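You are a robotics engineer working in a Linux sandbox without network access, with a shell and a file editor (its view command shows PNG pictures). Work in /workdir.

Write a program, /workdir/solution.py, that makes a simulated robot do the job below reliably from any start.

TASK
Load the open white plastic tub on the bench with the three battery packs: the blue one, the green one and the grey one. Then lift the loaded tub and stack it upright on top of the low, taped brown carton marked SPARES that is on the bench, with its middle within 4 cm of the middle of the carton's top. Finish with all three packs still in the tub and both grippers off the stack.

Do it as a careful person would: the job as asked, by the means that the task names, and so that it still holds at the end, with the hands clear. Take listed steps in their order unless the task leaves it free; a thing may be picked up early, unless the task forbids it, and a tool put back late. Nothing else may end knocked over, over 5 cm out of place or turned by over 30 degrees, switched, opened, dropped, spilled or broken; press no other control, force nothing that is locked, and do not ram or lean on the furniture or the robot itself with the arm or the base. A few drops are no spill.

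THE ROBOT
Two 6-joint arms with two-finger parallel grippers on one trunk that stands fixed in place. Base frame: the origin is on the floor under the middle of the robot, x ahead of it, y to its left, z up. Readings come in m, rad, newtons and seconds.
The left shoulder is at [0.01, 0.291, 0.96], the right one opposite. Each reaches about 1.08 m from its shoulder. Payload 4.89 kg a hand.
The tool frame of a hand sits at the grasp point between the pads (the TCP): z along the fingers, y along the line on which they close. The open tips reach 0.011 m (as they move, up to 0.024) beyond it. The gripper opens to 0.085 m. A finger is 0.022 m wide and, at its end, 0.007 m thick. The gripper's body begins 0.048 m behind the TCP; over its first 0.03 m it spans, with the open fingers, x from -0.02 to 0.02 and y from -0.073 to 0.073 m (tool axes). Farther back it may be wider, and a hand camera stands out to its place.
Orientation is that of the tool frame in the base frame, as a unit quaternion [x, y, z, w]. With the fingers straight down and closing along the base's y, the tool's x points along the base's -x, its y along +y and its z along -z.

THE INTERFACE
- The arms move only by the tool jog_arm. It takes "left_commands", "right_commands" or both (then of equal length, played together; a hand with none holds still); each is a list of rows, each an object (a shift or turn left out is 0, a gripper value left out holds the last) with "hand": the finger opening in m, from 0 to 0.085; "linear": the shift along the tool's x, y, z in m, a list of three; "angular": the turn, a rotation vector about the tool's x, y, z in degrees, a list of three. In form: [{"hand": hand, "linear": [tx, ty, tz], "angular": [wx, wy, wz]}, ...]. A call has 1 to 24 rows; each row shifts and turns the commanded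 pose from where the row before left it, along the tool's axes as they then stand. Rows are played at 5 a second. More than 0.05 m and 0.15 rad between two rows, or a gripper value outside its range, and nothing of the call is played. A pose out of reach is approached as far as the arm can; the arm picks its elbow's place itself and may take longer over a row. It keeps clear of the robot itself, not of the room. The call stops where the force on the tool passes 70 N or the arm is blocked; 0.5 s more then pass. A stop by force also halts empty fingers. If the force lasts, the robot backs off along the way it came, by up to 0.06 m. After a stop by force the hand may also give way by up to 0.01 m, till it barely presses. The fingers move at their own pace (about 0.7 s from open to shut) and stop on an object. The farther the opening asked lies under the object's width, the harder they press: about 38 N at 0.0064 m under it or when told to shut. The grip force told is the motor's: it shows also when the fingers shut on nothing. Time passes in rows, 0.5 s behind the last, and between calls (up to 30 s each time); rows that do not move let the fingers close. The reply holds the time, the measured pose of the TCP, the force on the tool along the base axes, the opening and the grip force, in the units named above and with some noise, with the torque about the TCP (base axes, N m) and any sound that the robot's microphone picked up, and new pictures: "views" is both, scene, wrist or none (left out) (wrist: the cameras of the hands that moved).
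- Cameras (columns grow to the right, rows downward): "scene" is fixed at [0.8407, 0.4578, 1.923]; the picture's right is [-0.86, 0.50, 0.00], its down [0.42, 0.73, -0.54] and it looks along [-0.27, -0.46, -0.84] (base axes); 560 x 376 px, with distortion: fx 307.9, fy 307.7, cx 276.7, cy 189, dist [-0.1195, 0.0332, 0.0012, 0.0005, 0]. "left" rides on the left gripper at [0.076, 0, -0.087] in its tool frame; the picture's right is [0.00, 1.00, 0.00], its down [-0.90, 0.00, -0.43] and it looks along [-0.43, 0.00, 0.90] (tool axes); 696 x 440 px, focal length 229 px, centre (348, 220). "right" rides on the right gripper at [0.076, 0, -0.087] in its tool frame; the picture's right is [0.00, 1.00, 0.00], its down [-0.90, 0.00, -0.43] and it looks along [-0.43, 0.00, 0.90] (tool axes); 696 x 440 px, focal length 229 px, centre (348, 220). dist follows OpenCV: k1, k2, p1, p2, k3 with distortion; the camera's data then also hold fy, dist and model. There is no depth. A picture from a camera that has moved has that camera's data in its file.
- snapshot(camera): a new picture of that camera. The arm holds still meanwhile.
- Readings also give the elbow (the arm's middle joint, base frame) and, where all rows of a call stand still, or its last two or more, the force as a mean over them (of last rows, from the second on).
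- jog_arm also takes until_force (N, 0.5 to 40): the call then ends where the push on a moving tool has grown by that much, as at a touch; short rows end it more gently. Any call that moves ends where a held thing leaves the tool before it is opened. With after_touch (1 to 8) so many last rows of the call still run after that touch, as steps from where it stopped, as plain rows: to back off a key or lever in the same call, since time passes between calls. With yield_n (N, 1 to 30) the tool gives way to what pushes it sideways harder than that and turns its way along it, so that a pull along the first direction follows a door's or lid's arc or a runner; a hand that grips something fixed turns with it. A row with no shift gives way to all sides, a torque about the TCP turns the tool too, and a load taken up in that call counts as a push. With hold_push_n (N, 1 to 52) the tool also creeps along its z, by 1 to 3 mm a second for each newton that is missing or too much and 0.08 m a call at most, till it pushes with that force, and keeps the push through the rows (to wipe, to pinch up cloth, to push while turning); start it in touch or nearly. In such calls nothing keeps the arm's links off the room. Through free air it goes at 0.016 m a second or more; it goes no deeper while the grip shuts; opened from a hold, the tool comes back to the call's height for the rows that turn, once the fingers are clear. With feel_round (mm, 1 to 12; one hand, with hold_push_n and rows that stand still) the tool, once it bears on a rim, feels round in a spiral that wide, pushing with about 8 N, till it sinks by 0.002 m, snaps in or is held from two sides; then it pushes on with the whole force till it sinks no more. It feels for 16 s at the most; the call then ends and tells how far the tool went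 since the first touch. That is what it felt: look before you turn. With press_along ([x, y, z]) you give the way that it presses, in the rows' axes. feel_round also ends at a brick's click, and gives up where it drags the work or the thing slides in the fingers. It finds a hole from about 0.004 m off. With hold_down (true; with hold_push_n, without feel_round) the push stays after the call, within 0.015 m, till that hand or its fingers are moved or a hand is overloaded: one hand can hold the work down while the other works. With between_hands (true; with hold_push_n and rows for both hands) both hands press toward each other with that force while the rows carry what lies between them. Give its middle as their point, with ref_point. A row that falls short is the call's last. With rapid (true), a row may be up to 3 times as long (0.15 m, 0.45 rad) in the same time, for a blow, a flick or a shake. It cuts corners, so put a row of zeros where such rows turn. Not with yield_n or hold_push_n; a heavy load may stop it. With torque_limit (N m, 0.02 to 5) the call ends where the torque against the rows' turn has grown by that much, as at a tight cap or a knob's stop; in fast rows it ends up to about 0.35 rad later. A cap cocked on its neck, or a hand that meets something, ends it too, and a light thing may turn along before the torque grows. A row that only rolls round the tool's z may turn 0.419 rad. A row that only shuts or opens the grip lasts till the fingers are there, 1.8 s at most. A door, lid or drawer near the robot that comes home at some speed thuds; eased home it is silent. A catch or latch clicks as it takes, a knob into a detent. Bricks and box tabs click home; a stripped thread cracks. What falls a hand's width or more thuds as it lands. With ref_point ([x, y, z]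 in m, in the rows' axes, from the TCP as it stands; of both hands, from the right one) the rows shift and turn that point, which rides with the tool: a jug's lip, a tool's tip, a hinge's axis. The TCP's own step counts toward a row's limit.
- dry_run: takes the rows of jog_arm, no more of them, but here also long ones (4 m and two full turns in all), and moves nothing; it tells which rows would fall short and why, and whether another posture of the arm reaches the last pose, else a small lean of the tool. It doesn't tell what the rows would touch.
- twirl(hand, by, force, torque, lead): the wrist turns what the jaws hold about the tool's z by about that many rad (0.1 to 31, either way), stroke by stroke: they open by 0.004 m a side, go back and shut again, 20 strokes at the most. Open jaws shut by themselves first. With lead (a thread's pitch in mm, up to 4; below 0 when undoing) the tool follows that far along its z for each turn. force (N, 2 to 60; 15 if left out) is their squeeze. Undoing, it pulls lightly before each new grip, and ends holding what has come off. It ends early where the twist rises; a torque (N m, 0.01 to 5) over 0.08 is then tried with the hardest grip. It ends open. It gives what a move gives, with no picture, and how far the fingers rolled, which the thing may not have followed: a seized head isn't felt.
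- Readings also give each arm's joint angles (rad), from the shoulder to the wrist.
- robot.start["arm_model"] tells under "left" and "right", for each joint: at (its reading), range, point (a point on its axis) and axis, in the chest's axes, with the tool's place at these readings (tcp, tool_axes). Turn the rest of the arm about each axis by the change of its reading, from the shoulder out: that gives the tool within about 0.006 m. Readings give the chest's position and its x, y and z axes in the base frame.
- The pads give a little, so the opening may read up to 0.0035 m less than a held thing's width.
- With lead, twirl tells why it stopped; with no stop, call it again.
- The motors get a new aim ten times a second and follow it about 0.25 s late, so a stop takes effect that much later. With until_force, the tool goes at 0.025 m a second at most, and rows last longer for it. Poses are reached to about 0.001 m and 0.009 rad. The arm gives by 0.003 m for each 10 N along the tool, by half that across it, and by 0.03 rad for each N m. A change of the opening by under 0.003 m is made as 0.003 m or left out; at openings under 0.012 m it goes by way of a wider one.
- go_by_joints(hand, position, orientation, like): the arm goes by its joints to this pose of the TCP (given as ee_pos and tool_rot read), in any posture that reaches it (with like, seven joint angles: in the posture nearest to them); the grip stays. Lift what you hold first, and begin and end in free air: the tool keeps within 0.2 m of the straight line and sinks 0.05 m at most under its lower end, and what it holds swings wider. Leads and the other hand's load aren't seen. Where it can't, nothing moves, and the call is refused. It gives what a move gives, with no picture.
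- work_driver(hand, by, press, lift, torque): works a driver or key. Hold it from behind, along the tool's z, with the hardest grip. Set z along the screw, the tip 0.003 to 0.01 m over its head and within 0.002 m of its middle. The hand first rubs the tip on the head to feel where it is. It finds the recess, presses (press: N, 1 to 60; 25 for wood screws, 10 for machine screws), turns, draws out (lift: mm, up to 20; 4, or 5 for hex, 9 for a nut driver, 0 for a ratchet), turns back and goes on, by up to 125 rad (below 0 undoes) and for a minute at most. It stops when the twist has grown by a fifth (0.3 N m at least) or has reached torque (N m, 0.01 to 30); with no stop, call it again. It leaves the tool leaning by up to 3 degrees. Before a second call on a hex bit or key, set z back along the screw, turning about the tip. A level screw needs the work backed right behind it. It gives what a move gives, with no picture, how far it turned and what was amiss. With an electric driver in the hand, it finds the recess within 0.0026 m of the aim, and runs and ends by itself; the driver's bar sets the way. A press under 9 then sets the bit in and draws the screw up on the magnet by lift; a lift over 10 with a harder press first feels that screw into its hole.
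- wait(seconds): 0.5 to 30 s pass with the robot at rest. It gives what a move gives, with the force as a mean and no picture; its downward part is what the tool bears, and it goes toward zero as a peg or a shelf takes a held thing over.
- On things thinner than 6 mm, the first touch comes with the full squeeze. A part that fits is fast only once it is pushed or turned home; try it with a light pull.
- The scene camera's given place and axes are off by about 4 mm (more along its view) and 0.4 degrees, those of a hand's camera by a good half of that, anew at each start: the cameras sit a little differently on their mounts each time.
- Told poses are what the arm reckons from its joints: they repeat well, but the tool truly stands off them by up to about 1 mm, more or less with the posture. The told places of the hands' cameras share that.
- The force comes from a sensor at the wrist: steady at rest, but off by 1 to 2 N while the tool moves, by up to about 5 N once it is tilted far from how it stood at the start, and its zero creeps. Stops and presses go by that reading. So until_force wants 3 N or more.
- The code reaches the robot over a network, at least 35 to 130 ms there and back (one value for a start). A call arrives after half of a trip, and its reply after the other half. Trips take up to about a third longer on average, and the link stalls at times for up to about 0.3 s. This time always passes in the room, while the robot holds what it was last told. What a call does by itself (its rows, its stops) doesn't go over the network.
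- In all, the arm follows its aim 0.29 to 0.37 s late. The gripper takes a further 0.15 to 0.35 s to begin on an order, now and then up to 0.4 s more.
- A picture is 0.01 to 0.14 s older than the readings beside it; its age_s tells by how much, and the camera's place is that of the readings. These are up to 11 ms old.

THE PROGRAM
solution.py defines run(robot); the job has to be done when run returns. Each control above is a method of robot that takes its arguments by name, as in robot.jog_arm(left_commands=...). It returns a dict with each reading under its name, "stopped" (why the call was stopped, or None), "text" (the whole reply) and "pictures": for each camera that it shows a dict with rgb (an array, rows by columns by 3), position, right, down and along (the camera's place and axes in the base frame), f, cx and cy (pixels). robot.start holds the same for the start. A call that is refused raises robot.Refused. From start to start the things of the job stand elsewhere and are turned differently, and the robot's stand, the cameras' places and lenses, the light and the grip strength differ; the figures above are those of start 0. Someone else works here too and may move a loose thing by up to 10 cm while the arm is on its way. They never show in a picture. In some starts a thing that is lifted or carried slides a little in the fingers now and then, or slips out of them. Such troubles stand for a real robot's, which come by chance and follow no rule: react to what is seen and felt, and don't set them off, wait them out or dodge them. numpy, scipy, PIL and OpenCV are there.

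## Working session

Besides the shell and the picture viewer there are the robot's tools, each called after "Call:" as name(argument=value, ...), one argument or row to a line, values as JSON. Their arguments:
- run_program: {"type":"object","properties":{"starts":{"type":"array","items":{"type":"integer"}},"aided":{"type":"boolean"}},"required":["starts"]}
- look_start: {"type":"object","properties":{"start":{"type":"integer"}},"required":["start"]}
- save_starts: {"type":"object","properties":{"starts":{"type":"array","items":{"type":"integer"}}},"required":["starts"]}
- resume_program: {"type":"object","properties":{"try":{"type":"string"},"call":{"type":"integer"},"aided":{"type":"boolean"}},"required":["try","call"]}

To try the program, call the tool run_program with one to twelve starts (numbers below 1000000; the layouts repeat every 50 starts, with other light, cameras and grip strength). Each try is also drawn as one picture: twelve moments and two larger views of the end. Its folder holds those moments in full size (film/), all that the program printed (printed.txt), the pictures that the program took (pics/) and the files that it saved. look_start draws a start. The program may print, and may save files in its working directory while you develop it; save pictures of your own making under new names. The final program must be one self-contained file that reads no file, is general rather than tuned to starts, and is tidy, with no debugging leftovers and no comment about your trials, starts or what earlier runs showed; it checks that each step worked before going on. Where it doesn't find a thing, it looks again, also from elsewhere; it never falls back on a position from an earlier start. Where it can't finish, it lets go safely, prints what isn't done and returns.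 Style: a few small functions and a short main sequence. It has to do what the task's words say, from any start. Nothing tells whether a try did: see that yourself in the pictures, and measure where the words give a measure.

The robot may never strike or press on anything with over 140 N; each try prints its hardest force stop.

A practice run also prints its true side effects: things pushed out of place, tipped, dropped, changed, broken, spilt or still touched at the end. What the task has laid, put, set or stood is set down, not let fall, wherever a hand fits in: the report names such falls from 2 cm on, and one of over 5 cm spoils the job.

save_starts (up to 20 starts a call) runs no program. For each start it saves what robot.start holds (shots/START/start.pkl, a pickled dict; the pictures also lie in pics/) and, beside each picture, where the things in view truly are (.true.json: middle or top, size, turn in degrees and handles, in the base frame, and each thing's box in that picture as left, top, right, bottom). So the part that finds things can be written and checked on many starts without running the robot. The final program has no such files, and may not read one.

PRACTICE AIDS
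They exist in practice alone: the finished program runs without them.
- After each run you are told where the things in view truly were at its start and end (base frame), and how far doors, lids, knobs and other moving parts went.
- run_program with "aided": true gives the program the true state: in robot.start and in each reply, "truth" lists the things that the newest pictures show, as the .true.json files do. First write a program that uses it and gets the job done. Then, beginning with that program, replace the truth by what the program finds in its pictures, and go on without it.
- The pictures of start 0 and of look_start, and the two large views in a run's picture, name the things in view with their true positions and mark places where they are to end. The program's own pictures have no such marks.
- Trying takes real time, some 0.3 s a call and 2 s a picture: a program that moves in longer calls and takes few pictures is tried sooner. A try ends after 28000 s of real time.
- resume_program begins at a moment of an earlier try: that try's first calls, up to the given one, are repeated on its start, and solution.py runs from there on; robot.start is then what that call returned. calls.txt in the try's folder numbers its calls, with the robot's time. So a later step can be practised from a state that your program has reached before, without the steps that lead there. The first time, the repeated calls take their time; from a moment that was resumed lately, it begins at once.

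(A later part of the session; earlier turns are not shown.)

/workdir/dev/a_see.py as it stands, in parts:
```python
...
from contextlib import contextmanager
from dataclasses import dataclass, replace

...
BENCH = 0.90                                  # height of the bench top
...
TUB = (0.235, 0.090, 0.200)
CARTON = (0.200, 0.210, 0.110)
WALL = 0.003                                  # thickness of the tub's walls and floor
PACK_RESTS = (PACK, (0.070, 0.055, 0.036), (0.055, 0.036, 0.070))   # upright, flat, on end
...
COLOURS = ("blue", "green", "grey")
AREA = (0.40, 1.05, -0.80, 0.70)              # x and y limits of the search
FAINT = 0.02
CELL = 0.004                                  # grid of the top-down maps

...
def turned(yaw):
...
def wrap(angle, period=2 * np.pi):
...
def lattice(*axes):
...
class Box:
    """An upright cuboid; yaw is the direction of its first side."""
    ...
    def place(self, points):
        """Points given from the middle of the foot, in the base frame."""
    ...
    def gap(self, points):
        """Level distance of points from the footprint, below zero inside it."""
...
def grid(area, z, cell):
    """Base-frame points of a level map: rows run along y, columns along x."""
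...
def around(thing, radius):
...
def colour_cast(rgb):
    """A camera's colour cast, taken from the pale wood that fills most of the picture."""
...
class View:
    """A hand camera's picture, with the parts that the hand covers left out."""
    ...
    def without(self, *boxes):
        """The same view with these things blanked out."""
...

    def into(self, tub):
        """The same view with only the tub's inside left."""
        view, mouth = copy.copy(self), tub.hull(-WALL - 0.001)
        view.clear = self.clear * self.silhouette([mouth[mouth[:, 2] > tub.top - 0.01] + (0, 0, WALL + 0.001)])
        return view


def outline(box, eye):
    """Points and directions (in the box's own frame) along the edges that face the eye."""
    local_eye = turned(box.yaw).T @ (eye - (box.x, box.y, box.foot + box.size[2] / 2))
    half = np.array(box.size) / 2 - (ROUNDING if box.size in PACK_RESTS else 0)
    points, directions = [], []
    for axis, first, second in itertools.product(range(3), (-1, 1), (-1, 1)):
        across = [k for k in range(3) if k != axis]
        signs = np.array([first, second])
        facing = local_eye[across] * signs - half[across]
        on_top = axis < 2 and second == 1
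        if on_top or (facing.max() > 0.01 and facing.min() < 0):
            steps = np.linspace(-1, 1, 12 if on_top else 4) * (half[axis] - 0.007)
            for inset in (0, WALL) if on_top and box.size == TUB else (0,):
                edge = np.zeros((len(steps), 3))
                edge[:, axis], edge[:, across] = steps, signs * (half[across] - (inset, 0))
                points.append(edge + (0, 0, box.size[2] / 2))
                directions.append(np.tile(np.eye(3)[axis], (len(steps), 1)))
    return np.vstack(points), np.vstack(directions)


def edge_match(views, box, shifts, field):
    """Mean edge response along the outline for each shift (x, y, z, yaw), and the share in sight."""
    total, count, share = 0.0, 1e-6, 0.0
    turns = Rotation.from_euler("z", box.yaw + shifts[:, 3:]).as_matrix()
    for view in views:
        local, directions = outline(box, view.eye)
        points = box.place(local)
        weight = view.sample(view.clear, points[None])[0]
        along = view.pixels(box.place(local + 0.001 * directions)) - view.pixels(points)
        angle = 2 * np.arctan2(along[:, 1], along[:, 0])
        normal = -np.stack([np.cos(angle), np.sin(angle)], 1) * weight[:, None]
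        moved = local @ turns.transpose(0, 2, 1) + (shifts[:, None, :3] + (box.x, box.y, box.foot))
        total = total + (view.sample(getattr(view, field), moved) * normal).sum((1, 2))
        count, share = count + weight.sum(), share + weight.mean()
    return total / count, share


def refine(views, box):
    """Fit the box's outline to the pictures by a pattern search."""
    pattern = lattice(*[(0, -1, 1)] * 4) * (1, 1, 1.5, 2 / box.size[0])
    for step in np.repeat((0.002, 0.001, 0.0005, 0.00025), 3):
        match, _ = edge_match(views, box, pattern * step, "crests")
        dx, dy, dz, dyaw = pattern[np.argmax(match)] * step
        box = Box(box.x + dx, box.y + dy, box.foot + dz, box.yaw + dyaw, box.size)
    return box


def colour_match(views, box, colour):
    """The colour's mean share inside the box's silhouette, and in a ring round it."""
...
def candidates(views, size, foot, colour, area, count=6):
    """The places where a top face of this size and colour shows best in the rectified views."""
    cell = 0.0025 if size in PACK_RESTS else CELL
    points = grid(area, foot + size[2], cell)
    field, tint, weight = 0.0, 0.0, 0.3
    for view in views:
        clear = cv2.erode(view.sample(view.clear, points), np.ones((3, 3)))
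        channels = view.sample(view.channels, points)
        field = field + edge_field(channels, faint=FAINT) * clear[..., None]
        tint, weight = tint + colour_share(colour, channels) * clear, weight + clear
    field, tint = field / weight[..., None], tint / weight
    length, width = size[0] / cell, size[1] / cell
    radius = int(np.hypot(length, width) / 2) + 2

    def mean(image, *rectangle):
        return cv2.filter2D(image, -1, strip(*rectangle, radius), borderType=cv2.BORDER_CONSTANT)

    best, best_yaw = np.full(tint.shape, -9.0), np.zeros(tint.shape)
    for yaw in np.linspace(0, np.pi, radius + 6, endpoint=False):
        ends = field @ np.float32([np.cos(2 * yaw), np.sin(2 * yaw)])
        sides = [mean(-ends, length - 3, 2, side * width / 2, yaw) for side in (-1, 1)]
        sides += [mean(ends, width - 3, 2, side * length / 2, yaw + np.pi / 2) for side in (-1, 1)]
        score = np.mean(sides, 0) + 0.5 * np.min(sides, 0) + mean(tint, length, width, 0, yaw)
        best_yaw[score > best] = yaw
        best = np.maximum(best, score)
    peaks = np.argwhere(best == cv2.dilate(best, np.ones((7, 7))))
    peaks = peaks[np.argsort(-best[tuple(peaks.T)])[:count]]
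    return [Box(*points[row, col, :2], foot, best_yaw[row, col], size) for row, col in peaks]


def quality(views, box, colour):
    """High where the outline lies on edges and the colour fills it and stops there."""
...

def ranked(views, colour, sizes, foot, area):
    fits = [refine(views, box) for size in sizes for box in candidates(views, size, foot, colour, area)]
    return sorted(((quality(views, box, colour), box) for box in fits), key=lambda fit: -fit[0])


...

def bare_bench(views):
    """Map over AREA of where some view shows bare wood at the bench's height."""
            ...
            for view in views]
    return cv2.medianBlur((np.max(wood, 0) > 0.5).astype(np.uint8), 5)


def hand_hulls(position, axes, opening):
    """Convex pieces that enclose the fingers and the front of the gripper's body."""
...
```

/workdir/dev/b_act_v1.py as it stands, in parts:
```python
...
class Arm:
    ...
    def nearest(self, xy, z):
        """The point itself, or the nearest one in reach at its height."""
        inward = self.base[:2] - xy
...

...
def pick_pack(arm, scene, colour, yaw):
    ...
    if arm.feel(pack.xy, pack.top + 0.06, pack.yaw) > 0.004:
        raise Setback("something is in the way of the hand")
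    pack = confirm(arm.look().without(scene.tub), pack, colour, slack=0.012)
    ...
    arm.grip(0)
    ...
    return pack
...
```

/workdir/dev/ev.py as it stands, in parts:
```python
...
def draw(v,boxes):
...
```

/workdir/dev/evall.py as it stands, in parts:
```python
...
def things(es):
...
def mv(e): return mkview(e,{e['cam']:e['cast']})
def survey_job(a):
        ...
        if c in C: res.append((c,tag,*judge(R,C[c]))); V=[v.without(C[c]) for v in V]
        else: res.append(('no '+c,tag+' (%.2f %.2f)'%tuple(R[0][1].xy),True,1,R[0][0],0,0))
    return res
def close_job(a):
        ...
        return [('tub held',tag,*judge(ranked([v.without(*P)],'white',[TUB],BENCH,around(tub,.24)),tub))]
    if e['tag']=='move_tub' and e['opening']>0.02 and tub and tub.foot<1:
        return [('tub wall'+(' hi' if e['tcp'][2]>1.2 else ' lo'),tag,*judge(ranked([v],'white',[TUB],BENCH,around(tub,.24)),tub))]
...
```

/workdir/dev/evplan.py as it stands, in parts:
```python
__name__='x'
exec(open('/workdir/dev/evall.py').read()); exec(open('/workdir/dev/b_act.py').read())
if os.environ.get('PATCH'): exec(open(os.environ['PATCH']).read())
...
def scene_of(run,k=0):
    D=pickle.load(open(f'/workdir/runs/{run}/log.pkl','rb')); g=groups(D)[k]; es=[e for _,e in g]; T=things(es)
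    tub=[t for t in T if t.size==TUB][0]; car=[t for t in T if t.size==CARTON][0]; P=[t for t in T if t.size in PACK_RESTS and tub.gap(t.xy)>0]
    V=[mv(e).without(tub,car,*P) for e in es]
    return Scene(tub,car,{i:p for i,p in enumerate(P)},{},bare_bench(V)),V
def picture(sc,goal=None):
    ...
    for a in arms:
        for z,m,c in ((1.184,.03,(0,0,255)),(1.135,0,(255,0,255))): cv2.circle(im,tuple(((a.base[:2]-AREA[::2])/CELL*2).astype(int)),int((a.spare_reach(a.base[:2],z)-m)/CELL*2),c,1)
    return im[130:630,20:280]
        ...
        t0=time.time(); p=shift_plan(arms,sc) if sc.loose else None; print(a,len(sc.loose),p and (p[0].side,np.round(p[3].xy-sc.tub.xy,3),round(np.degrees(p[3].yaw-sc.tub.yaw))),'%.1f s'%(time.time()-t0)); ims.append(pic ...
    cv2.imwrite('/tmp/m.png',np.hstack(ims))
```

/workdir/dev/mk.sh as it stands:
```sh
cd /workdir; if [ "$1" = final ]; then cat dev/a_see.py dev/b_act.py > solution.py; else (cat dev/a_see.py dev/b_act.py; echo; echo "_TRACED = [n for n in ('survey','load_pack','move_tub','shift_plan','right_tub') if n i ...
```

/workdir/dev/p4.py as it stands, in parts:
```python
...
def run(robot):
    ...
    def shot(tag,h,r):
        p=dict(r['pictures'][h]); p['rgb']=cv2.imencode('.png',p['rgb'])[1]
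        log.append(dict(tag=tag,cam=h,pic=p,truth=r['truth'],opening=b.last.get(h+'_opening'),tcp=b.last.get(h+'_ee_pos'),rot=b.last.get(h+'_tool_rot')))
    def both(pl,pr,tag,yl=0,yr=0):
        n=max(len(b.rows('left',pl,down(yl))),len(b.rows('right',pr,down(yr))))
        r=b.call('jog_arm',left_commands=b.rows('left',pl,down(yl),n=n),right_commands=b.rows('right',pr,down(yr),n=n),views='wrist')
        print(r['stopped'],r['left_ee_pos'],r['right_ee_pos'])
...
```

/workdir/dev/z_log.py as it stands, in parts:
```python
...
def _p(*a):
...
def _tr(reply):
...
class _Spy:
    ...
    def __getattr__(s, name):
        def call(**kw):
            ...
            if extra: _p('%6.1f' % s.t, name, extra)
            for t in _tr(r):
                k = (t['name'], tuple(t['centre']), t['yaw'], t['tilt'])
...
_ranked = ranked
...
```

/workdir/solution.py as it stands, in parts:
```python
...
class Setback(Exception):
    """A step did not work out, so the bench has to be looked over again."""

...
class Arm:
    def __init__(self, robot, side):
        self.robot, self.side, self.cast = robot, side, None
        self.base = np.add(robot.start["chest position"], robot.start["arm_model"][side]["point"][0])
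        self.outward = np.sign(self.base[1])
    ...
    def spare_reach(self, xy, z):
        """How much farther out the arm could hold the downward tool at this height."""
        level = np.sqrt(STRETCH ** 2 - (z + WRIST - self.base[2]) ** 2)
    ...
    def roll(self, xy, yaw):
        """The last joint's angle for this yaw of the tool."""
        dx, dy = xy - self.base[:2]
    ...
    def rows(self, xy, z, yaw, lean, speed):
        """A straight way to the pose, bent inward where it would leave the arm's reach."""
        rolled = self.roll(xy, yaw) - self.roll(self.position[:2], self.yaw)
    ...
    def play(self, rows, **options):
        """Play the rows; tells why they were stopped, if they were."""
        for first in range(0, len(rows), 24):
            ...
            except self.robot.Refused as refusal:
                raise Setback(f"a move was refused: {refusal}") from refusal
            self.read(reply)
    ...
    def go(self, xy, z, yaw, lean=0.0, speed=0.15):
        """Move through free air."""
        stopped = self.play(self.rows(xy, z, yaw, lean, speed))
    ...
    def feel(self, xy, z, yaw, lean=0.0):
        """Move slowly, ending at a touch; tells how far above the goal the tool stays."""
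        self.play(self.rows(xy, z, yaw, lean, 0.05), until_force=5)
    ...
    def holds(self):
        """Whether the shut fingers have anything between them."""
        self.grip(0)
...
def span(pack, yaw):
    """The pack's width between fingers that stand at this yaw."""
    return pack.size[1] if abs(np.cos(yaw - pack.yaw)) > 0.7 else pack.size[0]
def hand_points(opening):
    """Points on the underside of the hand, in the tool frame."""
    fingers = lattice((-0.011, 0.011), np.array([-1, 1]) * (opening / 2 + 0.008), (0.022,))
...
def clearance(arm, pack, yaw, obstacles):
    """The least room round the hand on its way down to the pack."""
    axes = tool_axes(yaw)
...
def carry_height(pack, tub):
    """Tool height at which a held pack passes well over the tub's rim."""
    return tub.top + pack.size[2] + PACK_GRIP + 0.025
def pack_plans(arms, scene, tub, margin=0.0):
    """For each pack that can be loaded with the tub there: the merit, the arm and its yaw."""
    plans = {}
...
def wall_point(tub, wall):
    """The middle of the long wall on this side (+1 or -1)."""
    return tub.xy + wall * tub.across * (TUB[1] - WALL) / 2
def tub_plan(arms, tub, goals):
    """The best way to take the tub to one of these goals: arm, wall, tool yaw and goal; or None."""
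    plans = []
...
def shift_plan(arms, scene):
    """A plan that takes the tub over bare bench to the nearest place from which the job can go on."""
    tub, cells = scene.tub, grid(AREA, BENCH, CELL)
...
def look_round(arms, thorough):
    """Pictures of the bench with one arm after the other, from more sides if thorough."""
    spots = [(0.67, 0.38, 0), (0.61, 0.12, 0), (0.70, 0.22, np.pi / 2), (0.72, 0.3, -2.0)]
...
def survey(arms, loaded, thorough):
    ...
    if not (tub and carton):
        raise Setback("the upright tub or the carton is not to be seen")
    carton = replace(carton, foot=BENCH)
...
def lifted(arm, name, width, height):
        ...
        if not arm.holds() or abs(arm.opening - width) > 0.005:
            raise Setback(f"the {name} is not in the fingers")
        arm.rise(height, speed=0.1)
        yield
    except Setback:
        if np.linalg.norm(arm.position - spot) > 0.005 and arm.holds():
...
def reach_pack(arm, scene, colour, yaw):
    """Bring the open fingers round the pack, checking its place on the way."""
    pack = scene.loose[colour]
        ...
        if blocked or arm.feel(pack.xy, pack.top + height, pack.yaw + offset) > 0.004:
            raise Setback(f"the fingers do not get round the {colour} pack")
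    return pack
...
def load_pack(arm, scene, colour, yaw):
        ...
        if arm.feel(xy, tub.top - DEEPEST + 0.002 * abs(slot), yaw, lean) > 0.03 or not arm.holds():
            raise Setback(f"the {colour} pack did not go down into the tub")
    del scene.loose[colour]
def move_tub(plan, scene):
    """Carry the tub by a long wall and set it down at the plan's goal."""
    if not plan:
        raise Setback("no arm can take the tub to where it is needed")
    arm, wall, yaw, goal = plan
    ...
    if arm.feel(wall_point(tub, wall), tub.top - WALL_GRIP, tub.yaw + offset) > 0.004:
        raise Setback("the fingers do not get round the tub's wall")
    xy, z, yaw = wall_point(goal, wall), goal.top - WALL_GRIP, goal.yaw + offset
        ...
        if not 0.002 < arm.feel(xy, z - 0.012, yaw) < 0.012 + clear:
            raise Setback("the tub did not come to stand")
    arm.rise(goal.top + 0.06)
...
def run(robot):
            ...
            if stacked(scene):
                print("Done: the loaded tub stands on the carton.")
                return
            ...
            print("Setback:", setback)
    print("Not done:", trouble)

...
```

```bash
cd /workdir && python3 - <<'EOF'
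s=open('dev/a_see.py').read()
s=s.replace("FAINT = 0.02\n","").replace("faint=FAINT","faint=0.06")
s=s.replace("from dataclasses import dataclass, replace","from dataclasses import dataclass, field, replace")
a=s.index("\n    def into(self, tub):"); b=s.index("\n\ndef outline")
s=s[:a]+s[b:]
a=s.index("def ranked("); b=s.index("def bare_bench")
s=s[:a]+'''def ranked(views, colour, sizes, foot, area, guess=None):
    fits = [refine(views, box) for size in sizes for box in candidates(views, size, foot, colour, area)]
    scored = [(quality(views, box, colour), box) for box in fits]
    if guess:
        box = refine(views, guess)
        scored.append((quality(views, box, colour) + 0.1, box))
    return sorted(scored, key=lambda fit: -fit[0])


def find(views, colour, sizes, foot, area=AREA, guess=None, least=0.5):
    """The best fitting box of one of these sizes, or None. The place where it is expected is favoured."""
    score, box = ranked(views, colour, sizes, foot, area, guess)[0]
    yaw = guess.yaw + wrap(box.yaw - guess.yaw, np.pi) if guess else box.yaw
    return replace(box, foot=foot, yaw=yaw) if score >= least else None


'''+s[b:]
s=s.replace("def edge_match(views, box, shifts, field):","def edge_match(views, box, shifts, kind):").replace("getattr(view, field)","getattr(view, kind)")
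s=s.replace("field, tint, weight = 0.0, 0.0, 0.3","edges, tint, weight = 0.0, 0.0, 0.3").replace("field = field + edge_field","edges = edges + edge_field").replace("field, tint = field / weight","edges, tint = edges / weight").replace("ends = field @","ends = edges @")
open('dev/a_see.py','w').write(s)
z=open('dev/z_log.py').read()
z=z.replace("def ranked(views, colour, sizes, foot, area):\n    R = _ranked(views, colour, sizes, foot, area)","def ranked(views, colour, sizes, foot, area, guess=None):\n    R = _ranked(views, colour, sizes, foot, area, guess)")
z=z.replace("            for t in _tr(r):","            for side in ('left', 'right'):\n                if side + '_commands' in kw and r[side + '_opening'] < 0.06 and r[side + '_ee_pos'][2] < 1.245: _p('%6.1f' % s.t, '   at', side[0], r[side + '_ee_pos'], r[side + '_opening'], 'F', r[side + '_force'], 'M', r[side + '_moment'])\n            for t in _tr(r):")
open('dev/z_log.py','w').write(z)
EOF
cat > dev/b_act.py <<'EOF'


# ---------------------------------------------------------------- moving

STRETCH = 0.81                                # farthest use of upper arm and forearm
HIGH = 1.26                                   # tool height for travel and for looking round
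PACK_GRIP = 0.004                             # tool height over a pack's top when gripping it
WALL_GRIP = 0.025                             # tool depth under the rim when gripping the tub
DEEPEST = 0.081                               # tool depth at which the camera mount nears the rim
SLOTS = (0.0, -0.043, 0.043)                  # the packs' places along the tub
FULL_WEIGHT = 0.0                            # newtons: between the tub with two packs and with three


class Setback(Exception):
    """A step did not work out, so the bench has to be looked over again."""


def tool_axes(yaw):
    """Fingers down, with the camera looking along yaw."""
    return turned(yaw) @ np.diag([-1.0, 1, -1])


class Arm:
    def __init__(self, robot, side):
        self.robot, self.side, self.cast = robot, side, None
        self.base = np.add(robot.start["chest position"], robot.start["arm_model"][side]["point"][0])
        self.outward = np.sign(self.base[1])
        self.read(robot.start)

    def read(self, reply):
        self.position = np.array(reply[self.side + "_ee_pos"])
        self.axes = Rotation.from_quat(reply[self.side + "_tool_rot"]).as_matrix()
        self.yaw = np.arctan2(-self.axes[1, 0], -self.axes[0, 0])
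        self.opening = reply[self.side + "_opening"]
        self.load = -reply[self.side + "_force"][2]

    def spare_reach(self, xy, z):
        """How much farther out the arm could hold the downward tool at this height."""
        level = np.sqrt(STRETCH ** 2 - (z + 0.242 - self.base[2]) ** 2)
        return np.hypot(level + 0.1, 0.133) - np.linalg.norm(xy - self.base[:2])

    def nearest(self, xy, z):
        """The point itself, or the nearest one in reach at its height."""
        inward = self.base[:2] - xy
        return np.append(xy + inward / np.linalg.norm(inward) * max(0, -self.spare_reach(xy, z)), z)

    def roll(self, xy, yaw):
        """The last joint's angle for this yaw of the tool."""
        dx, dy = xy - self.base[:2]
        return wrap(yaw - np.arctan2(dy, dx) - self.outward * np.arcsin(0.133 / np.hypot(dx, dy)))

    def rows(self, xy, z, yaw, speed):
        """A straight way to the pose, bent inward where it would leave the arm's reach."""
        rolled = self.roll(xy, yaw) - self.roll(self.position[:2], self.yaw)
        turn, shift = rolled + wrap(yaw - self.yaw - rolled), np.append(xy, z) - self.position
        count = int(max(np.linalg.norm(shift) * 5 / speed, abs(turn) / 0.13)) + 1
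        rows, point, axes = [], self.position, self.axes
        for part in np.linspace(0, 1, count + 1)[1:]:
            aim = self.position + part * shift
            next_point, next_axes = self.nearest(aim[:2], aim[2]), tool_axes(self.yaw + part * turn)
            rows.append({"linear": (axes.T @ (next_point - point)).tolist(),
                         "angular": Rotation.from_matrix(axes.T @ next_axes).as_rotvec(degrees=True).tolist()})
            point, axes = next_point, next_axes
        return rows

    def play(self, rows, **options):
        """Play the rows; tells why they were stopped, if they were."""
        for first in range(0, len(rows), 24):
            try:
                reply = self.robot.jog_arm(**{self.side + "_commands": rows[first:first + 24]}, **options)
            except self.robot.Refused as refusal:
                raise Setback(f"a move was refused: {refusal}") from refusal
            self.read(reply)
            if reply["stopped"]:
                return reply["stopped"]
        return None

    def go(self, xy, z, yaw, speed=0.15):
        """Move through free air."""
        stopped = self.play(self.rows(xy, z, yaw, speed))
        if stopped:
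            raise Setback(stopped)

    def feel(self, xy, z, yaw):
        """Move slowly, ending at a touch; tells how far above the goal the tool stays."""
        self.play(self.rows(xy, z, yaw, 0.05), until_force=5)
        return self.position[2] - z

    def rise(self, z):
        if z > self.position[2] + 0.002:
            self.go(self.position[:2], z, self.yaw, speed=0.1)

    def grip(self, opening):
        self.play([{"hand": float(np.clip(opening, 0, 0.085))}])

    def holds(self):
        """Whether the shut fingers have anything between them."""
        self.grip(0)
        return self.opening > WALL / 2

    def look(self):
        picture = self.robot.snapshot(camera=self.side)["pictures"][self.side]
        if self.cast is None:
            self.cast = colour_cast(picture["rgb"])
        return View(picture, self.cast, hand_hulls(self.position, self.axes, self.opening))

    def park(self):
        spot = np.array([0.45, 0.55 * self.outward])
        if np.linalg.norm(self.position[:2] - spot) > 0.01:
            self.rise(HIGH)
            self.go(spot, HIGH, 0, speed=0.2)


def park(arms, but=None):
    for arm in arms:
        if arm is not but:
            arm.park()


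# ---------------------------------------------------------------- planning

@dataclass
class Scene:
    tub: Box = None
    carton: Box = None
    bare: np.ndarray = None                           # map of the bare bench
    loose: dict = field(default_factory=dict)         # packs on the bench, by colour
    loaded: list = field(default_factory=list)        # colours of the packs let go in the tub
    mistaken: list = field(default_factory=list)      # what proved from nearby not to be a pack


def span(pack, yaw):
    """The pack's width between fingers that stand at this yaw."""
    return pack.size[1] if abs(np.cos(yaw - pack.yaw)) > 0.7 else pack.size[0]


def hand_points(opening):
    """Points on the underside of the hand, in the tool frame."""
    fingers = lattice((-0.011, 0.011), np.array([-1, 1]) * (opening / 2 + 0.008), (0.022,))
    links = lattice((-0.018, 0.018), np.linspace(-0.073, 0.073, 5), (-0.018,))
    mount = lattice((-0.055, 0.04, 0.097), (-0.016, 0.016), (-0.083,))
    body = lattice((-0.036, 0.036), (-0.03, 0.03), (-0.1,))
    return np.vstack([fingers, links, mount, body])


def clearance(arm, pack, yaw, obstacles):
    """The least room round the hand on its way down to the pack."""
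    hand = hand_points(span(pack, yaw) + 0.016) @ tool_axes(yaw).T
    points = np.vstack([hand + arm.nearest(pack.xy, pack.top + up) for up in (PACK_GRIP, 0.08, 0.16)])
    return min(np.where(points[:, 2] < thing.top + 0.008, thing.gap(points), 1).min()
               + (0.01 if thing.size in PACK_RESTS else 0) for thing in obstacles)


def carry_height(pack, tub):
    """Tool height at which a held pack passes well over the tub's rim."""
    return tub.top + pack.size[2] + PACK_GRIP + 0.025


def pack_plans(arms, scene, tub, margin=0.0):
    """For each pack that can be loaded with the tub there: the merit, the arm and its yaw."""
    plans = {}
    for (colour, pack), arm in itertools.product(scene.loose.items(), arms):
        if min(arm.spare_reach(pack.xy, pack.top + 0.02),
               arm.spare_reach(tub.xy, carry_height(pack, tub)) - 0.005 - margin) < 0:
            continue
        obstacles = [tub, scene.carton] + [other for other in scene.loose.values() if other is not pack]
        for yaw in pack.yaw + np.arange(4) * np.pi / 2:
            roll, room = abs(arm.roll(pack.xy, yaw)), clearance(arm, pack, yaw, obstacles)
            merit = min(room, 0.04) - 0.002 * roll - 2 * span(pack, yaw)
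            if roll < 2.9 and room > 0.012 + margin and merit > plans.get(colour, [-1])[0]:
                plans[colour] = merit, arm, yaw
    return plans


def wall_point(tub, wall):
    """The middle of the long wall on this side (+1 or -1)."""
    return tub.xy + wall * tub.across * (TUB[1] - WALL) / 2


def tub_plan(arms, tub, goals):
    """The best way to take the tub to one of these goals: arm, wall, tool yaw and goal; or None."""
    plans = []
    for arm, wall, flip, goal in itertools.product(arms, (-1, 1), (0, np.pi), goals):
        spare = min(arm.spare_reach(wall_point(box, wall), box.top + 0.035) for box in (tub, goal))
        roll = max(abs(arm.roll(wall_point(box, wall), box.yaw + flip)) for box in (tub, goal))
        if spare > 0 and roll < 2.6:
            merit = min(spare, 0.03) - 0.002 * roll - 0.01 * abs(goal.yaw - tub.yaw)
            plans.append((merit, arm, wall, tub.yaw + flip, goal))
    return max(plans, key=lambda plan: plan[0])[1:] if plans else None


def stack_plan(arms, tub, carton):
    goals = [Box(carton.x, carton.y, carton.top, tub.yaw + turn, TUB) for turn in np.radians(range(-90, 91, 30))]
    return tub_plan(arms, tub, goals)


def shift_plan(arms, scene):
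    """A plan that takes the tub over bare bench to the nearest place from which the job can go on."""
    tub, cells = scene.tub, grid(AREA, BENCH, CELL)
    unused = np.all([thing.gap(cells) > 0.008 for thing in (scene.carton, *scene.loose.values())], axis=0)
    to_stand = unused & (scene.bare | (tub.gap(cells) < 0.012))
    to_pass = to_stand.copy()
    to_pass[:, :np.argmax(scene.bare.sum(0) > 25) + 3] = True
    to_pass &= unused
    sole = lattice(np.linspace(-0.5, 0.5, 17), np.linspace(-0.5, 0.5, 7), (0,)) * TUB

    def shifted(move):
        return replace(tub, x=tub.x + move[0], y=tub.y + move[1], yaw=tub.yaw + move[2])

    def fits(move, free):
        columns, rows = ((shifted(move).place(sole)[:, :2] - AREA[::2]) / CELL).round().astype(int).T
        return free[rows.clip(0, free.shape[0] - 1), columns.clip(0, free.shape[1] - 1)].all()

    def use(box):
        """The share of what is due that can be done with the tub there."""
        if scene.loose:
            return len(pack_plans(arms, scene, box, margin=0.012)) / len(scene.loose)
        return stack_plan(arms, replace(box, foot=BENCH + 0.02), scene.carton) is not None

    moves = lattice(np.arange(-0.21, 0.22, 0.015), np.arange(-0.3, 0.31, 0.015), np.radians(range(-90, 91, 15)))
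    best, most = None, 0
    for move in moves[np.argsort(np.linalg.norm(moves * (1, 1, 0.08), axis=1))]:
        if most < 1 and fits(move, to_stand) and all(fits(move * part, to_pass) for part in (0.2, 0.4, 0.6, 0.8)):
            share = use(shifted(move))
            plan = share > most and tub_plan(arms, tub, [shifted(move)])
            if plan:
                best, most = plan, share
    return best


# ---------------------------------------------------------------- looking

def look_round(arms, thorough):
    """Pictures of the bench with one arm after the other, from more sides if thorough."""
    spots = [(0.67, 0.38, 0), (0.61, 0.12, 0), (0.70, 0.22, np.pi / 2), (0.72, 0.3, -2.0)]
    views = []
    for arm in arms:
        park(arms, but=arm)
        arm.rise(HIGH)
        arm.grip(0.085)
        for x, y, yaw in spots[:4 if thorough else 2]:
            arm.go(np.array([x, y * arm.outward]), HIGH, yaw * arm.outward, speed=0.2)
            views.append(arm.look())
    return views


def survey(arms, scene, thorough):
    """Find the tub, the carton and the packs that are not loaded yet."""
    views = look_round(arms, thorough)
    for foot in (BENCH, BENCH + CARTON[2]):
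        tub = find(views, "white", [TUB], foot, guess=scene.tub and replace(scene.tub, foot=foot), least=0.45)
        if tub:
            break
    views = [view.without(tub) for view in views]
    carton = find(views, "brown", [CARTON], BENCH, guess=scene.carton)
    if not (tub and carton):
        raise Setback("the upright tub or the carton is not to be seen")
    scene.tub, scene.carton, scene.loose = tub, carton, {}
    views = [view.without(carton) for view in views]
    for colour in COLOURS:
        pack = colour not in scene.loaded and find(
            [view.without(*scene.mistaken) for view in views], colour, PACK_RESTS, BENCH)
        if pack and any(arm.spare_reach(pack.xy, pack.top + 0.02) > 0 for arm in arms):
            scene.loose[colour] = pack
            views = [view.without(pack) for view in views]
    scene.bare = bare_bench(views)


def confirm(view, thing, colour, slack=0.02):
    """The thing's place as this close view shows it; None if it doesn't show near its place."""
    area = around(thing, max(thing.size[:2]) / 2 + 0.12)
    seen = find([view], colour, [thing.size], thing.foot, area, guess=thing, least=0.6)
    if seen and (np.linalg.norm(seen.xy - thing.xy) > slack or abs(seen.yaw - thing.yaw) > 0.2):
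        raise Setback(f"the {colour} thing has moved")
    return seen


def expect(outcome, trouble):
    if not outcome:
        raise Setback(trouble)
    return outcome


# ---------------------------------------------------------------- the job

@contextmanager
def lifted(arm, name, width, height):
    """Grip and lift a thing, giving its weight. It is let go at the end, after a setback where it was taken."""
    spot, yaw, unloaded = arm.position, arm.yaw, arm.load
    try:
        expect(arm.holds() and abs(arm.opening - width) < 0.005, f"the {name} is not in the fingers")
        arm.rise(height)
        yield arm.load - unloaded
    except Setback:
        if np.linalg.norm(arm.position - spot) > 0.01 and arm.holds():
            arm.rise(height)
            arm.go(spot[:2], height, yaw, speed=0.1)
            arm.feel(spot[:2], spot[2] - 0.003, yaw)
        arm.grip(max(width + 0.01, 0.035))
        raise
    arm.grip(max(width + 0.01, 0.035))


def reach_pack(arm, scene, colour, yaw):
    """Bring the open fingers round the pack, checking its place on the way."""
    pack = scene.loose[colour]
    offset = yaw - pack.yaw
    arm.rise(scene.tub.top + 0.06)
    arm.grip(span(pack, yaw) + 0.016)
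    arm.go(pack.xy, scene.tub.top + 0.06, yaw, speed=0.2)
    pack = confirm(arm.look().without(scene.tub), pack, colour)
    if not pack:
        scene.mistaken.append(scene.loose[colour])
    expect(pack, f"that was not the {colour} pack")
    expect(arm.feel(pack.xy, pack.top + 0.045, pack.yaw + offset) < 0.004, "something is in the way of the hand")
    pack = expect(confirm(arm.look().without(scene.tub), pack, colour, slack=0.012), f"the {colour} pack is gone")
    arm.go(pack.xy, pack.top + 0.035, pack.yaw + offset)
    expect(arm.feel(pack.xy, pack.top + PACK_GRIP, pack.yaw + offset) < 0.004, "the fingers do not get round the pack")
    return pack


def load_pack(arm, scene, colour, yaw):
    """Take the pack, lower it crosswise into the tub as far as the hand fits, and let it go."""
    pack, tub = reach_pack(arm, scene, colour, yaw), scene.tub
    height = carry_height(pack, tub)
    cross = min((-np.pi / 2, np.pi / 2), key=lambda turn: abs(arm.roll(tub.xy, tub.yaw + turn)))
    with lifted(arm, f"{colour} pack", span(pack, yaw), height):
        arm.go(tub.xy, height, tub.yaw + cross)
        held = Box(*arm.position[:2], height - PACK_GRIP - pack.size[2], arm.yaw + pack.yaw - yaw, pack.size)
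        tub = expect(confirm(arm.look().without(held), tub, "white"), "the tub is gone")
        arm.go(tub.xy, height, tub.yaw + cross)
        short = arm.feel(tub.xy + tub.along * SLOTS[len(scene.loaded)], tub.top - DEEPEST, tub.yaw + cross)
        expect(short < 0.04 and arm.holds(), f"the {colour} pack did not go down into the tub")
    scene.tub = tub
    scene.loaded.append(colour)
    del scene.loose[colour]
    arm.rise(tub.top + 0.06)


def move_tub(arms, scene, plan):
    """Carry the tub by a long wall and set it down at the plan's goal."""
    arm, wall, yaw, goal = expect(plan, "no arm can take the tub to where it is needed")
    offset, stacking = yaw - scene.tub.yaw, goal.foot > BENCH
    park(arms, but=arm)
    arm.rise(HIGH)
    arm.grip(0.04)
    arm.go(wall_point(scene.tub, wall), HIGH, yaw, speed=0.2)
    tub = expect(confirm(arm.look(), scene.tub, "white"), "the tub is gone")
    arm.go(wall_point(tub, wall), tub.top + 0.035, tub.yaw + offset)
    expect(arm.feel(wall_point(tub, wall), tub.top - WALL_GRIP, tub.yaw + offset) < 0.004,
           "the fingers do not get round the tub's wall")
    xy, z, yaw = wall_point(goal, wall), goal.top - WALL_GRIP, goal.yaw + offset
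    clear = 0.04 if stacking else 0.025
    with lifted(arm, "tub's wall", WALL, z + clear) as weight:
        expect(weight > FULL_WEIGHT or not stacking, "a pack is missing from the tub")
        arm.go(xy, z + clear, yaw, speed=0.1)
        if stacking:
            view = arm.look().without(replace(goal, foot=goal.foot + clear))
            expect(confirm(view, scene.carton, "brown"), "the carton is gone")
        expect(arm.feel(xy, z - 0.012, yaw) > 0.003, "the tub did not come to stand")
    scene.tub = goal
    arm.rise(goal.top + 0.05)


def load_tub(arms, scene):
    """Load the packs that can be, after moving the tub nearer if none can."""
    if not pack_plans(arms, scene, scene.tub):
        move_tub(arms, scene, shift_plan(arms, scene))
    while plans := pack_plans(arms, scene, scene.tub):
        colour = max(plans, key=lambda colour: plans[colour][0])
        _, arm, yaw = plans[colour]
        park(arms, but=arm)
        load_pack(arm, scene, colour, yaw)


def run(robot):
    arms, scene, trouble = [Arm(robot, "left"), Arm(robot, "right")], Scene(), None
    for _ in range(14):
        try:
            survey(arms, scene, thorough=trouble is not None)
            trouble = None
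            if scene.loose:
                load_tub(arms, scene)
            elif scene.tub.foot == BENCH or np.linalg.norm(scene.tub.xy - scene.carton.xy) > 0.025:
                move_tub(arms, scene, stack_plan(arms, scene.tub, scene.carton) or shift_plan(arms, scene))
            else:
                print("Done: the loaded tub stands on the carton.")
                return
        except Setback as setback:
            trouble = setback
            print("Setback:", setback)
    print("Not done:", trouble)
EOF
sed -i 's/    return cv2.medianBlur((np.max(wood, 0) > 0.5).astype(np.uint8), 5)/    return cv2.medianBlur((np.max(wood, 0) > 0.5).astype(np.uint8), 5) > 0/' dev/a_see.py
sed -i 's/return Scene(tub,car,{i:p for i,p in enumerate(P)},{},bare_bench(V)),V/return Scene(tub,car,bare_bench(V),{i:p for i,p in enumerate(P)}),V/; s/(1.184,.03,/(1.184,.017,/' dev/evplan.py
sh dev/mk.sh; python3 dev/evplan.py show $(for s in 0 1 2 3 4 5 6 7 8 9 10 11; do echo 008_start$s:0; done) 008_start11:3
cat > dev/ev5.py <<'EOF'
__name__='x'
exec(open('/workdir/dev/evall.py').read()); exec(open('/workdir/dev/b_act.py').read())
for r in sorted(glob.glob('/workdir/runs/008_start*')):
    D=pickle.load(open(r+'/log.pkl','rb'))
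    for i,e in enumerate(D['log']):
        if e['tag']!='move_tub' or e['opening']>.01 or e['tcp'][2]<1.2: continue
        T=things([e]); tub=[t for t in T if t.size==TUB][0]; car=things(D['log'][:4]); car=[t for t in car if t.size==CARTON][0]; v=mv(e).without(tub); out=''
        for k,d in enumerate([(0.003,0.003)]+[(.07*np.cos(a),.07*np.sin(a)) for a in np.arange(8)*np.pi/4]):
            g=replace(car,x=car.x+d[0],y=car.y+d[1])
            if k==0: out+=' q %.2f '%quality([v],refine([v],g),'brown')
            try: out+='ok ' if confirm(v,g,'brown') else '-  '
            except Setback: out+='mv '
        print(r[-11:],i,out); break
EOF
python3 dev/ev5.py
```

```text
008_start0:0 3 ('left', array([-0.03 ,  0.015]), 0) 0.9 s
008_start1:0 2 None 0.6 s
008_start2:0 0 None 0.0 s
008_start3:0 3 ('right', array([-0.06,  0.06]), 45) 0.1 s
008_start4:0 1 ('left', array([-0.  , -0.03]), 0) 0.0 s
008_start5:0 3 ('right', array([-0.045,  0.12 ]), -75) 0.2 s
008_start6:0 1 ('right', array([-0.045,  0.105]), 75) 0.2 s
008_start7:0 0 None 0.0 s
008_start8:0 3 ('right', array([-0.045,  0.075]), 60) 0.1 s
008_start9:0 0 None 0.0 s
008_start10:0 0 None 0.0 s
008_start11:0 2 None 0.6 s
008_start11:3 2 ('right', array([-0.06 ,  0.045]), 90) 0.2 s
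/008_start0 44  q 0.94 ok mv mv mv mv mv mv mv mv 
/008_start1 30  q 0.85 ok mv mv mv -  mv -  mv mv 
008_start10 28  q 0.42 mv mv mv mv mv mv mv mv mv 
/008_start2 18  q 0.96 ok mv mv mv mv mv mv mv mv 
/008_start3 31  q 0.93 ok mv mv mv mv mv mv ok mv 
/008_start4 55  q 0.66 ok mv -  mv mv mv mv mv -  
/008_start5 53  q 0.97 ok mv mv mv mv mv mv mv mv 
/008_start6 32  q 0.78 ok -  -  mv mv mv mv mv -  
/008_start7 29  q 0.84 ok -  -  -  -  mv -  -  -  
/008_start8 21  q 0.98 ok mv mv mv mv mv mv mv mv 
/008_start9 28  q 0.98 ok mv mv mv mv mv mv mv mv 
```

```bash
cd /workdir && cat > dev/ev5.py <<'EOF'
__name__='x'
exec(open('/workdir/dev/evall.py').read()); exec(open('/workdir/dev/b_act.py').read())
ims=[]
for r in sorted(glob.glob('/workdir/runs/008_start*')):
    D=pickle.load(open(r+'/log.pkl','rb'))
    for i,e in enumerate(D['log']):
        if e['tag']!='move_tub' or e['opening']>.01 or e['tcp'][2]<1.2: continue
        T=things([e]); tub=[t for t in T if t.size==TUB][0]; car=things(D['log'][:4]); car=[t for t in car if t.size==CARTON][0]; v=mv(e).without(tub); out=''
        for k,d in enumerate([(0.003,0.003)]+[(.08*np.cos(a),.08*np.sin(a)) for a in np.arange(8)*np.pi/4]):
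            g=replace(car,x=car.x+d[0],y=car.y+d[1]); b=refine([v],g)
            out+=' %5.2f'%quality([v],b,'brown')
            if k==0: out+=' (%.2f %.2f) '%colour_match([v],b,'brown'); ims.append(draw(v,[b])[:600,400:1000])
        print(r[-11:],i,out); break
cv2.imwrite('/tmp/m.png',np.hstack([ims[2],ims[5]])[...,::-1])
EOF
python3 dev/ev5.py
```

```text
/008_start0 44   0.94 (1.00 0.00)  -0.39 -0.21  0.33  0.02  0.06 -0.01  0.77 -0.44
/008_start1 30   0.85 (1.00 0.15)   0.05 -0.05 -0.04 -0.09  0.00 -0.40  0.11 -0.02
008_start10 28   0.42 (1.00 0.07)   0.00 -0.25  0.40  0.04  0.07  0.01  0.83 -0.40
/008_start2 18   0.96 (1.00 0.00)  -0.24 -0.31  0.25 -0.01  0.13  0.05 -0.07 -0.22
/008_start3 31   0.93 (1.00 0.01)   0.00 -0.40  0.67 -0.01  0.16  0.03  0.71 -0.40
/008_start4 55   0.66 (0.87 0.10)  -0.07  0.05  0.20 -0.06  0.00 -0.40 -0.03  0.05
/008_start5 53   0.97 (1.00 0.00)  -0.27 -0.30  0.00 -0.02  0.05  0.03  0.00 -0.04
/008_start6 32   0.78 (1.00 0.33)   0.03  0.27  0.17  0.00  0.00 -0.19  0.55 -0.03
/008_start7 29   0.84 (1.00 0.26)   0.29  0.13  0.30 -0.39  0.00 -0.01  0.49 -0.15
/008_start8 21   0.98 (1.00 0.01)  -0.38 -0.08  0.30 -0.01  0.16  0.02  0.65 -0.40
/008_start9 28   0.98 (1.00 0.00)  -0.21 -0.40 -0.01 -0.05  0.04  0.02 -0.06 -0.06
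```

View /tmp/m.png

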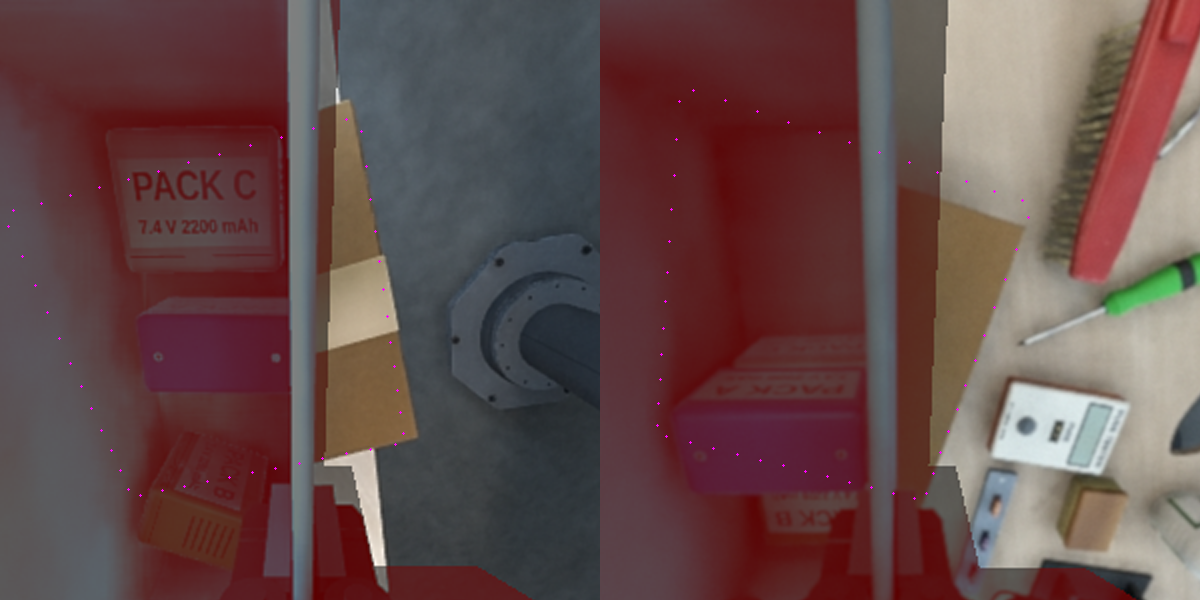

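```bash
cd /workdir && cat > dev/ev5.py <<'EOF'
__name__='x'
exec(open('/workdir/dev/evall.py').read()); exec(open('/workdir/dev/b_act.py').read())
for r in sorted(glob.glob('/workdir/runs/%s_start*'%sys.argv[1])):
    D=pickle.load(open(r+'/log.pkl','rb'))
    for i,e in enumerate(D['log']):
        if e['tag']!='move_tub' or e['opening']>.01 or e['tcp'][2]<1.2: continue
        T=things([e]); tub=[t for t in T if t.size==TUB][0]; car=things(D['log'][:4]); car=[t for t in car if t.size==CARTON][0]; v=mv(e).without(tub)
        f=lambda r:[np.subtract(*colour_match([v],replace(car,x=car.x+r*np.cos(a),y=car.y+r*np.sin(a)),'brown')) for a in np.arange(8)*np.pi/4]
        print(r[-11:],i,'5mm %.2f 10mm %.2f | 9cm'%(min(f(.005)),min(f(.01))),np.round(f(.09),2)); break
EOF
python3 dev/ev5.py 008
```

```text
/008_start0 44 5mm 0.93 10mm 0.58 | 9cm [ 0.    0.02  0.18  0.3   0.26  0.11  0.44 -1.  ]
/008_start1 30 5mm 0.68 10mm 0.55 | 9cm [ 0.33  0.35 -0.09  0.    0.    0.    0.57  0.01]
008_start10 28 5mm 0.69 10mm 0.27 | 9cm [ 0.   -0.82  0.08  0.31  0.26  0.1   0.54 -0.96]
/008_start2 18 5mm 0.82 10mm 0.72 | 9cm [-0.01 -1.    0.25  0.    0.22  0.29  0.3   0.23]
/008_start3 31 5mm 0.91 10mm 0.64 | 9cm [ 0.   -0.97  0.68  0.29  0.32  0.13  0.4   0.  ]
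/008_start4 55 5mm 0.59 10mm 0.42 | 9cm [ 0.14  0.26 -0.12 -0.    0.    0.    0.3   0.15]
/008_start5 53 5mm 0.93 10mm 0.71 | 9cm [ 0.    0.    0.   -0.32  0.21  0.24  0.17  0.29]
/008_start6 32 5mm 0.53 10mm 0.44 | 9cm [ 0.34  0.55  0.39  0.    0.   -0.2   0.16  0.13]
/008_start7 29 5mm 0.47 10mm 0.31 | 9cm [0.56 0.53 0.07 0.   0.   0.   0.08 0.17]
/008_start8 21 5mm 0.85 10mm 0.68 | 9cm [ 0.    0.17  0.58  0.27  0.23  0.08  0.84 -0.93]
/008_start9 28 5mm 0.95 10mm 0.70 | 9cm [-0.25 -0.5  -0.18 -0.04  0.23  0.24  0.07  0.18]
```

```bash
cd /workdir && python3 - <<'EOF'
s=open('dev/b_act.py').read()
s=s.replace('''            expect(confirm(view, scene.carton, "brown"), "the carton is gone")
''','''            inside, ring = colour_match([view], scene.carton, "brown")
            expect(inside - ring > 0.25, "the carton is not under the tub")
''')
open('dev/b_act.py','w').write(s)
EOF
sh dev/mk.sh
```

```text
(no output)
```

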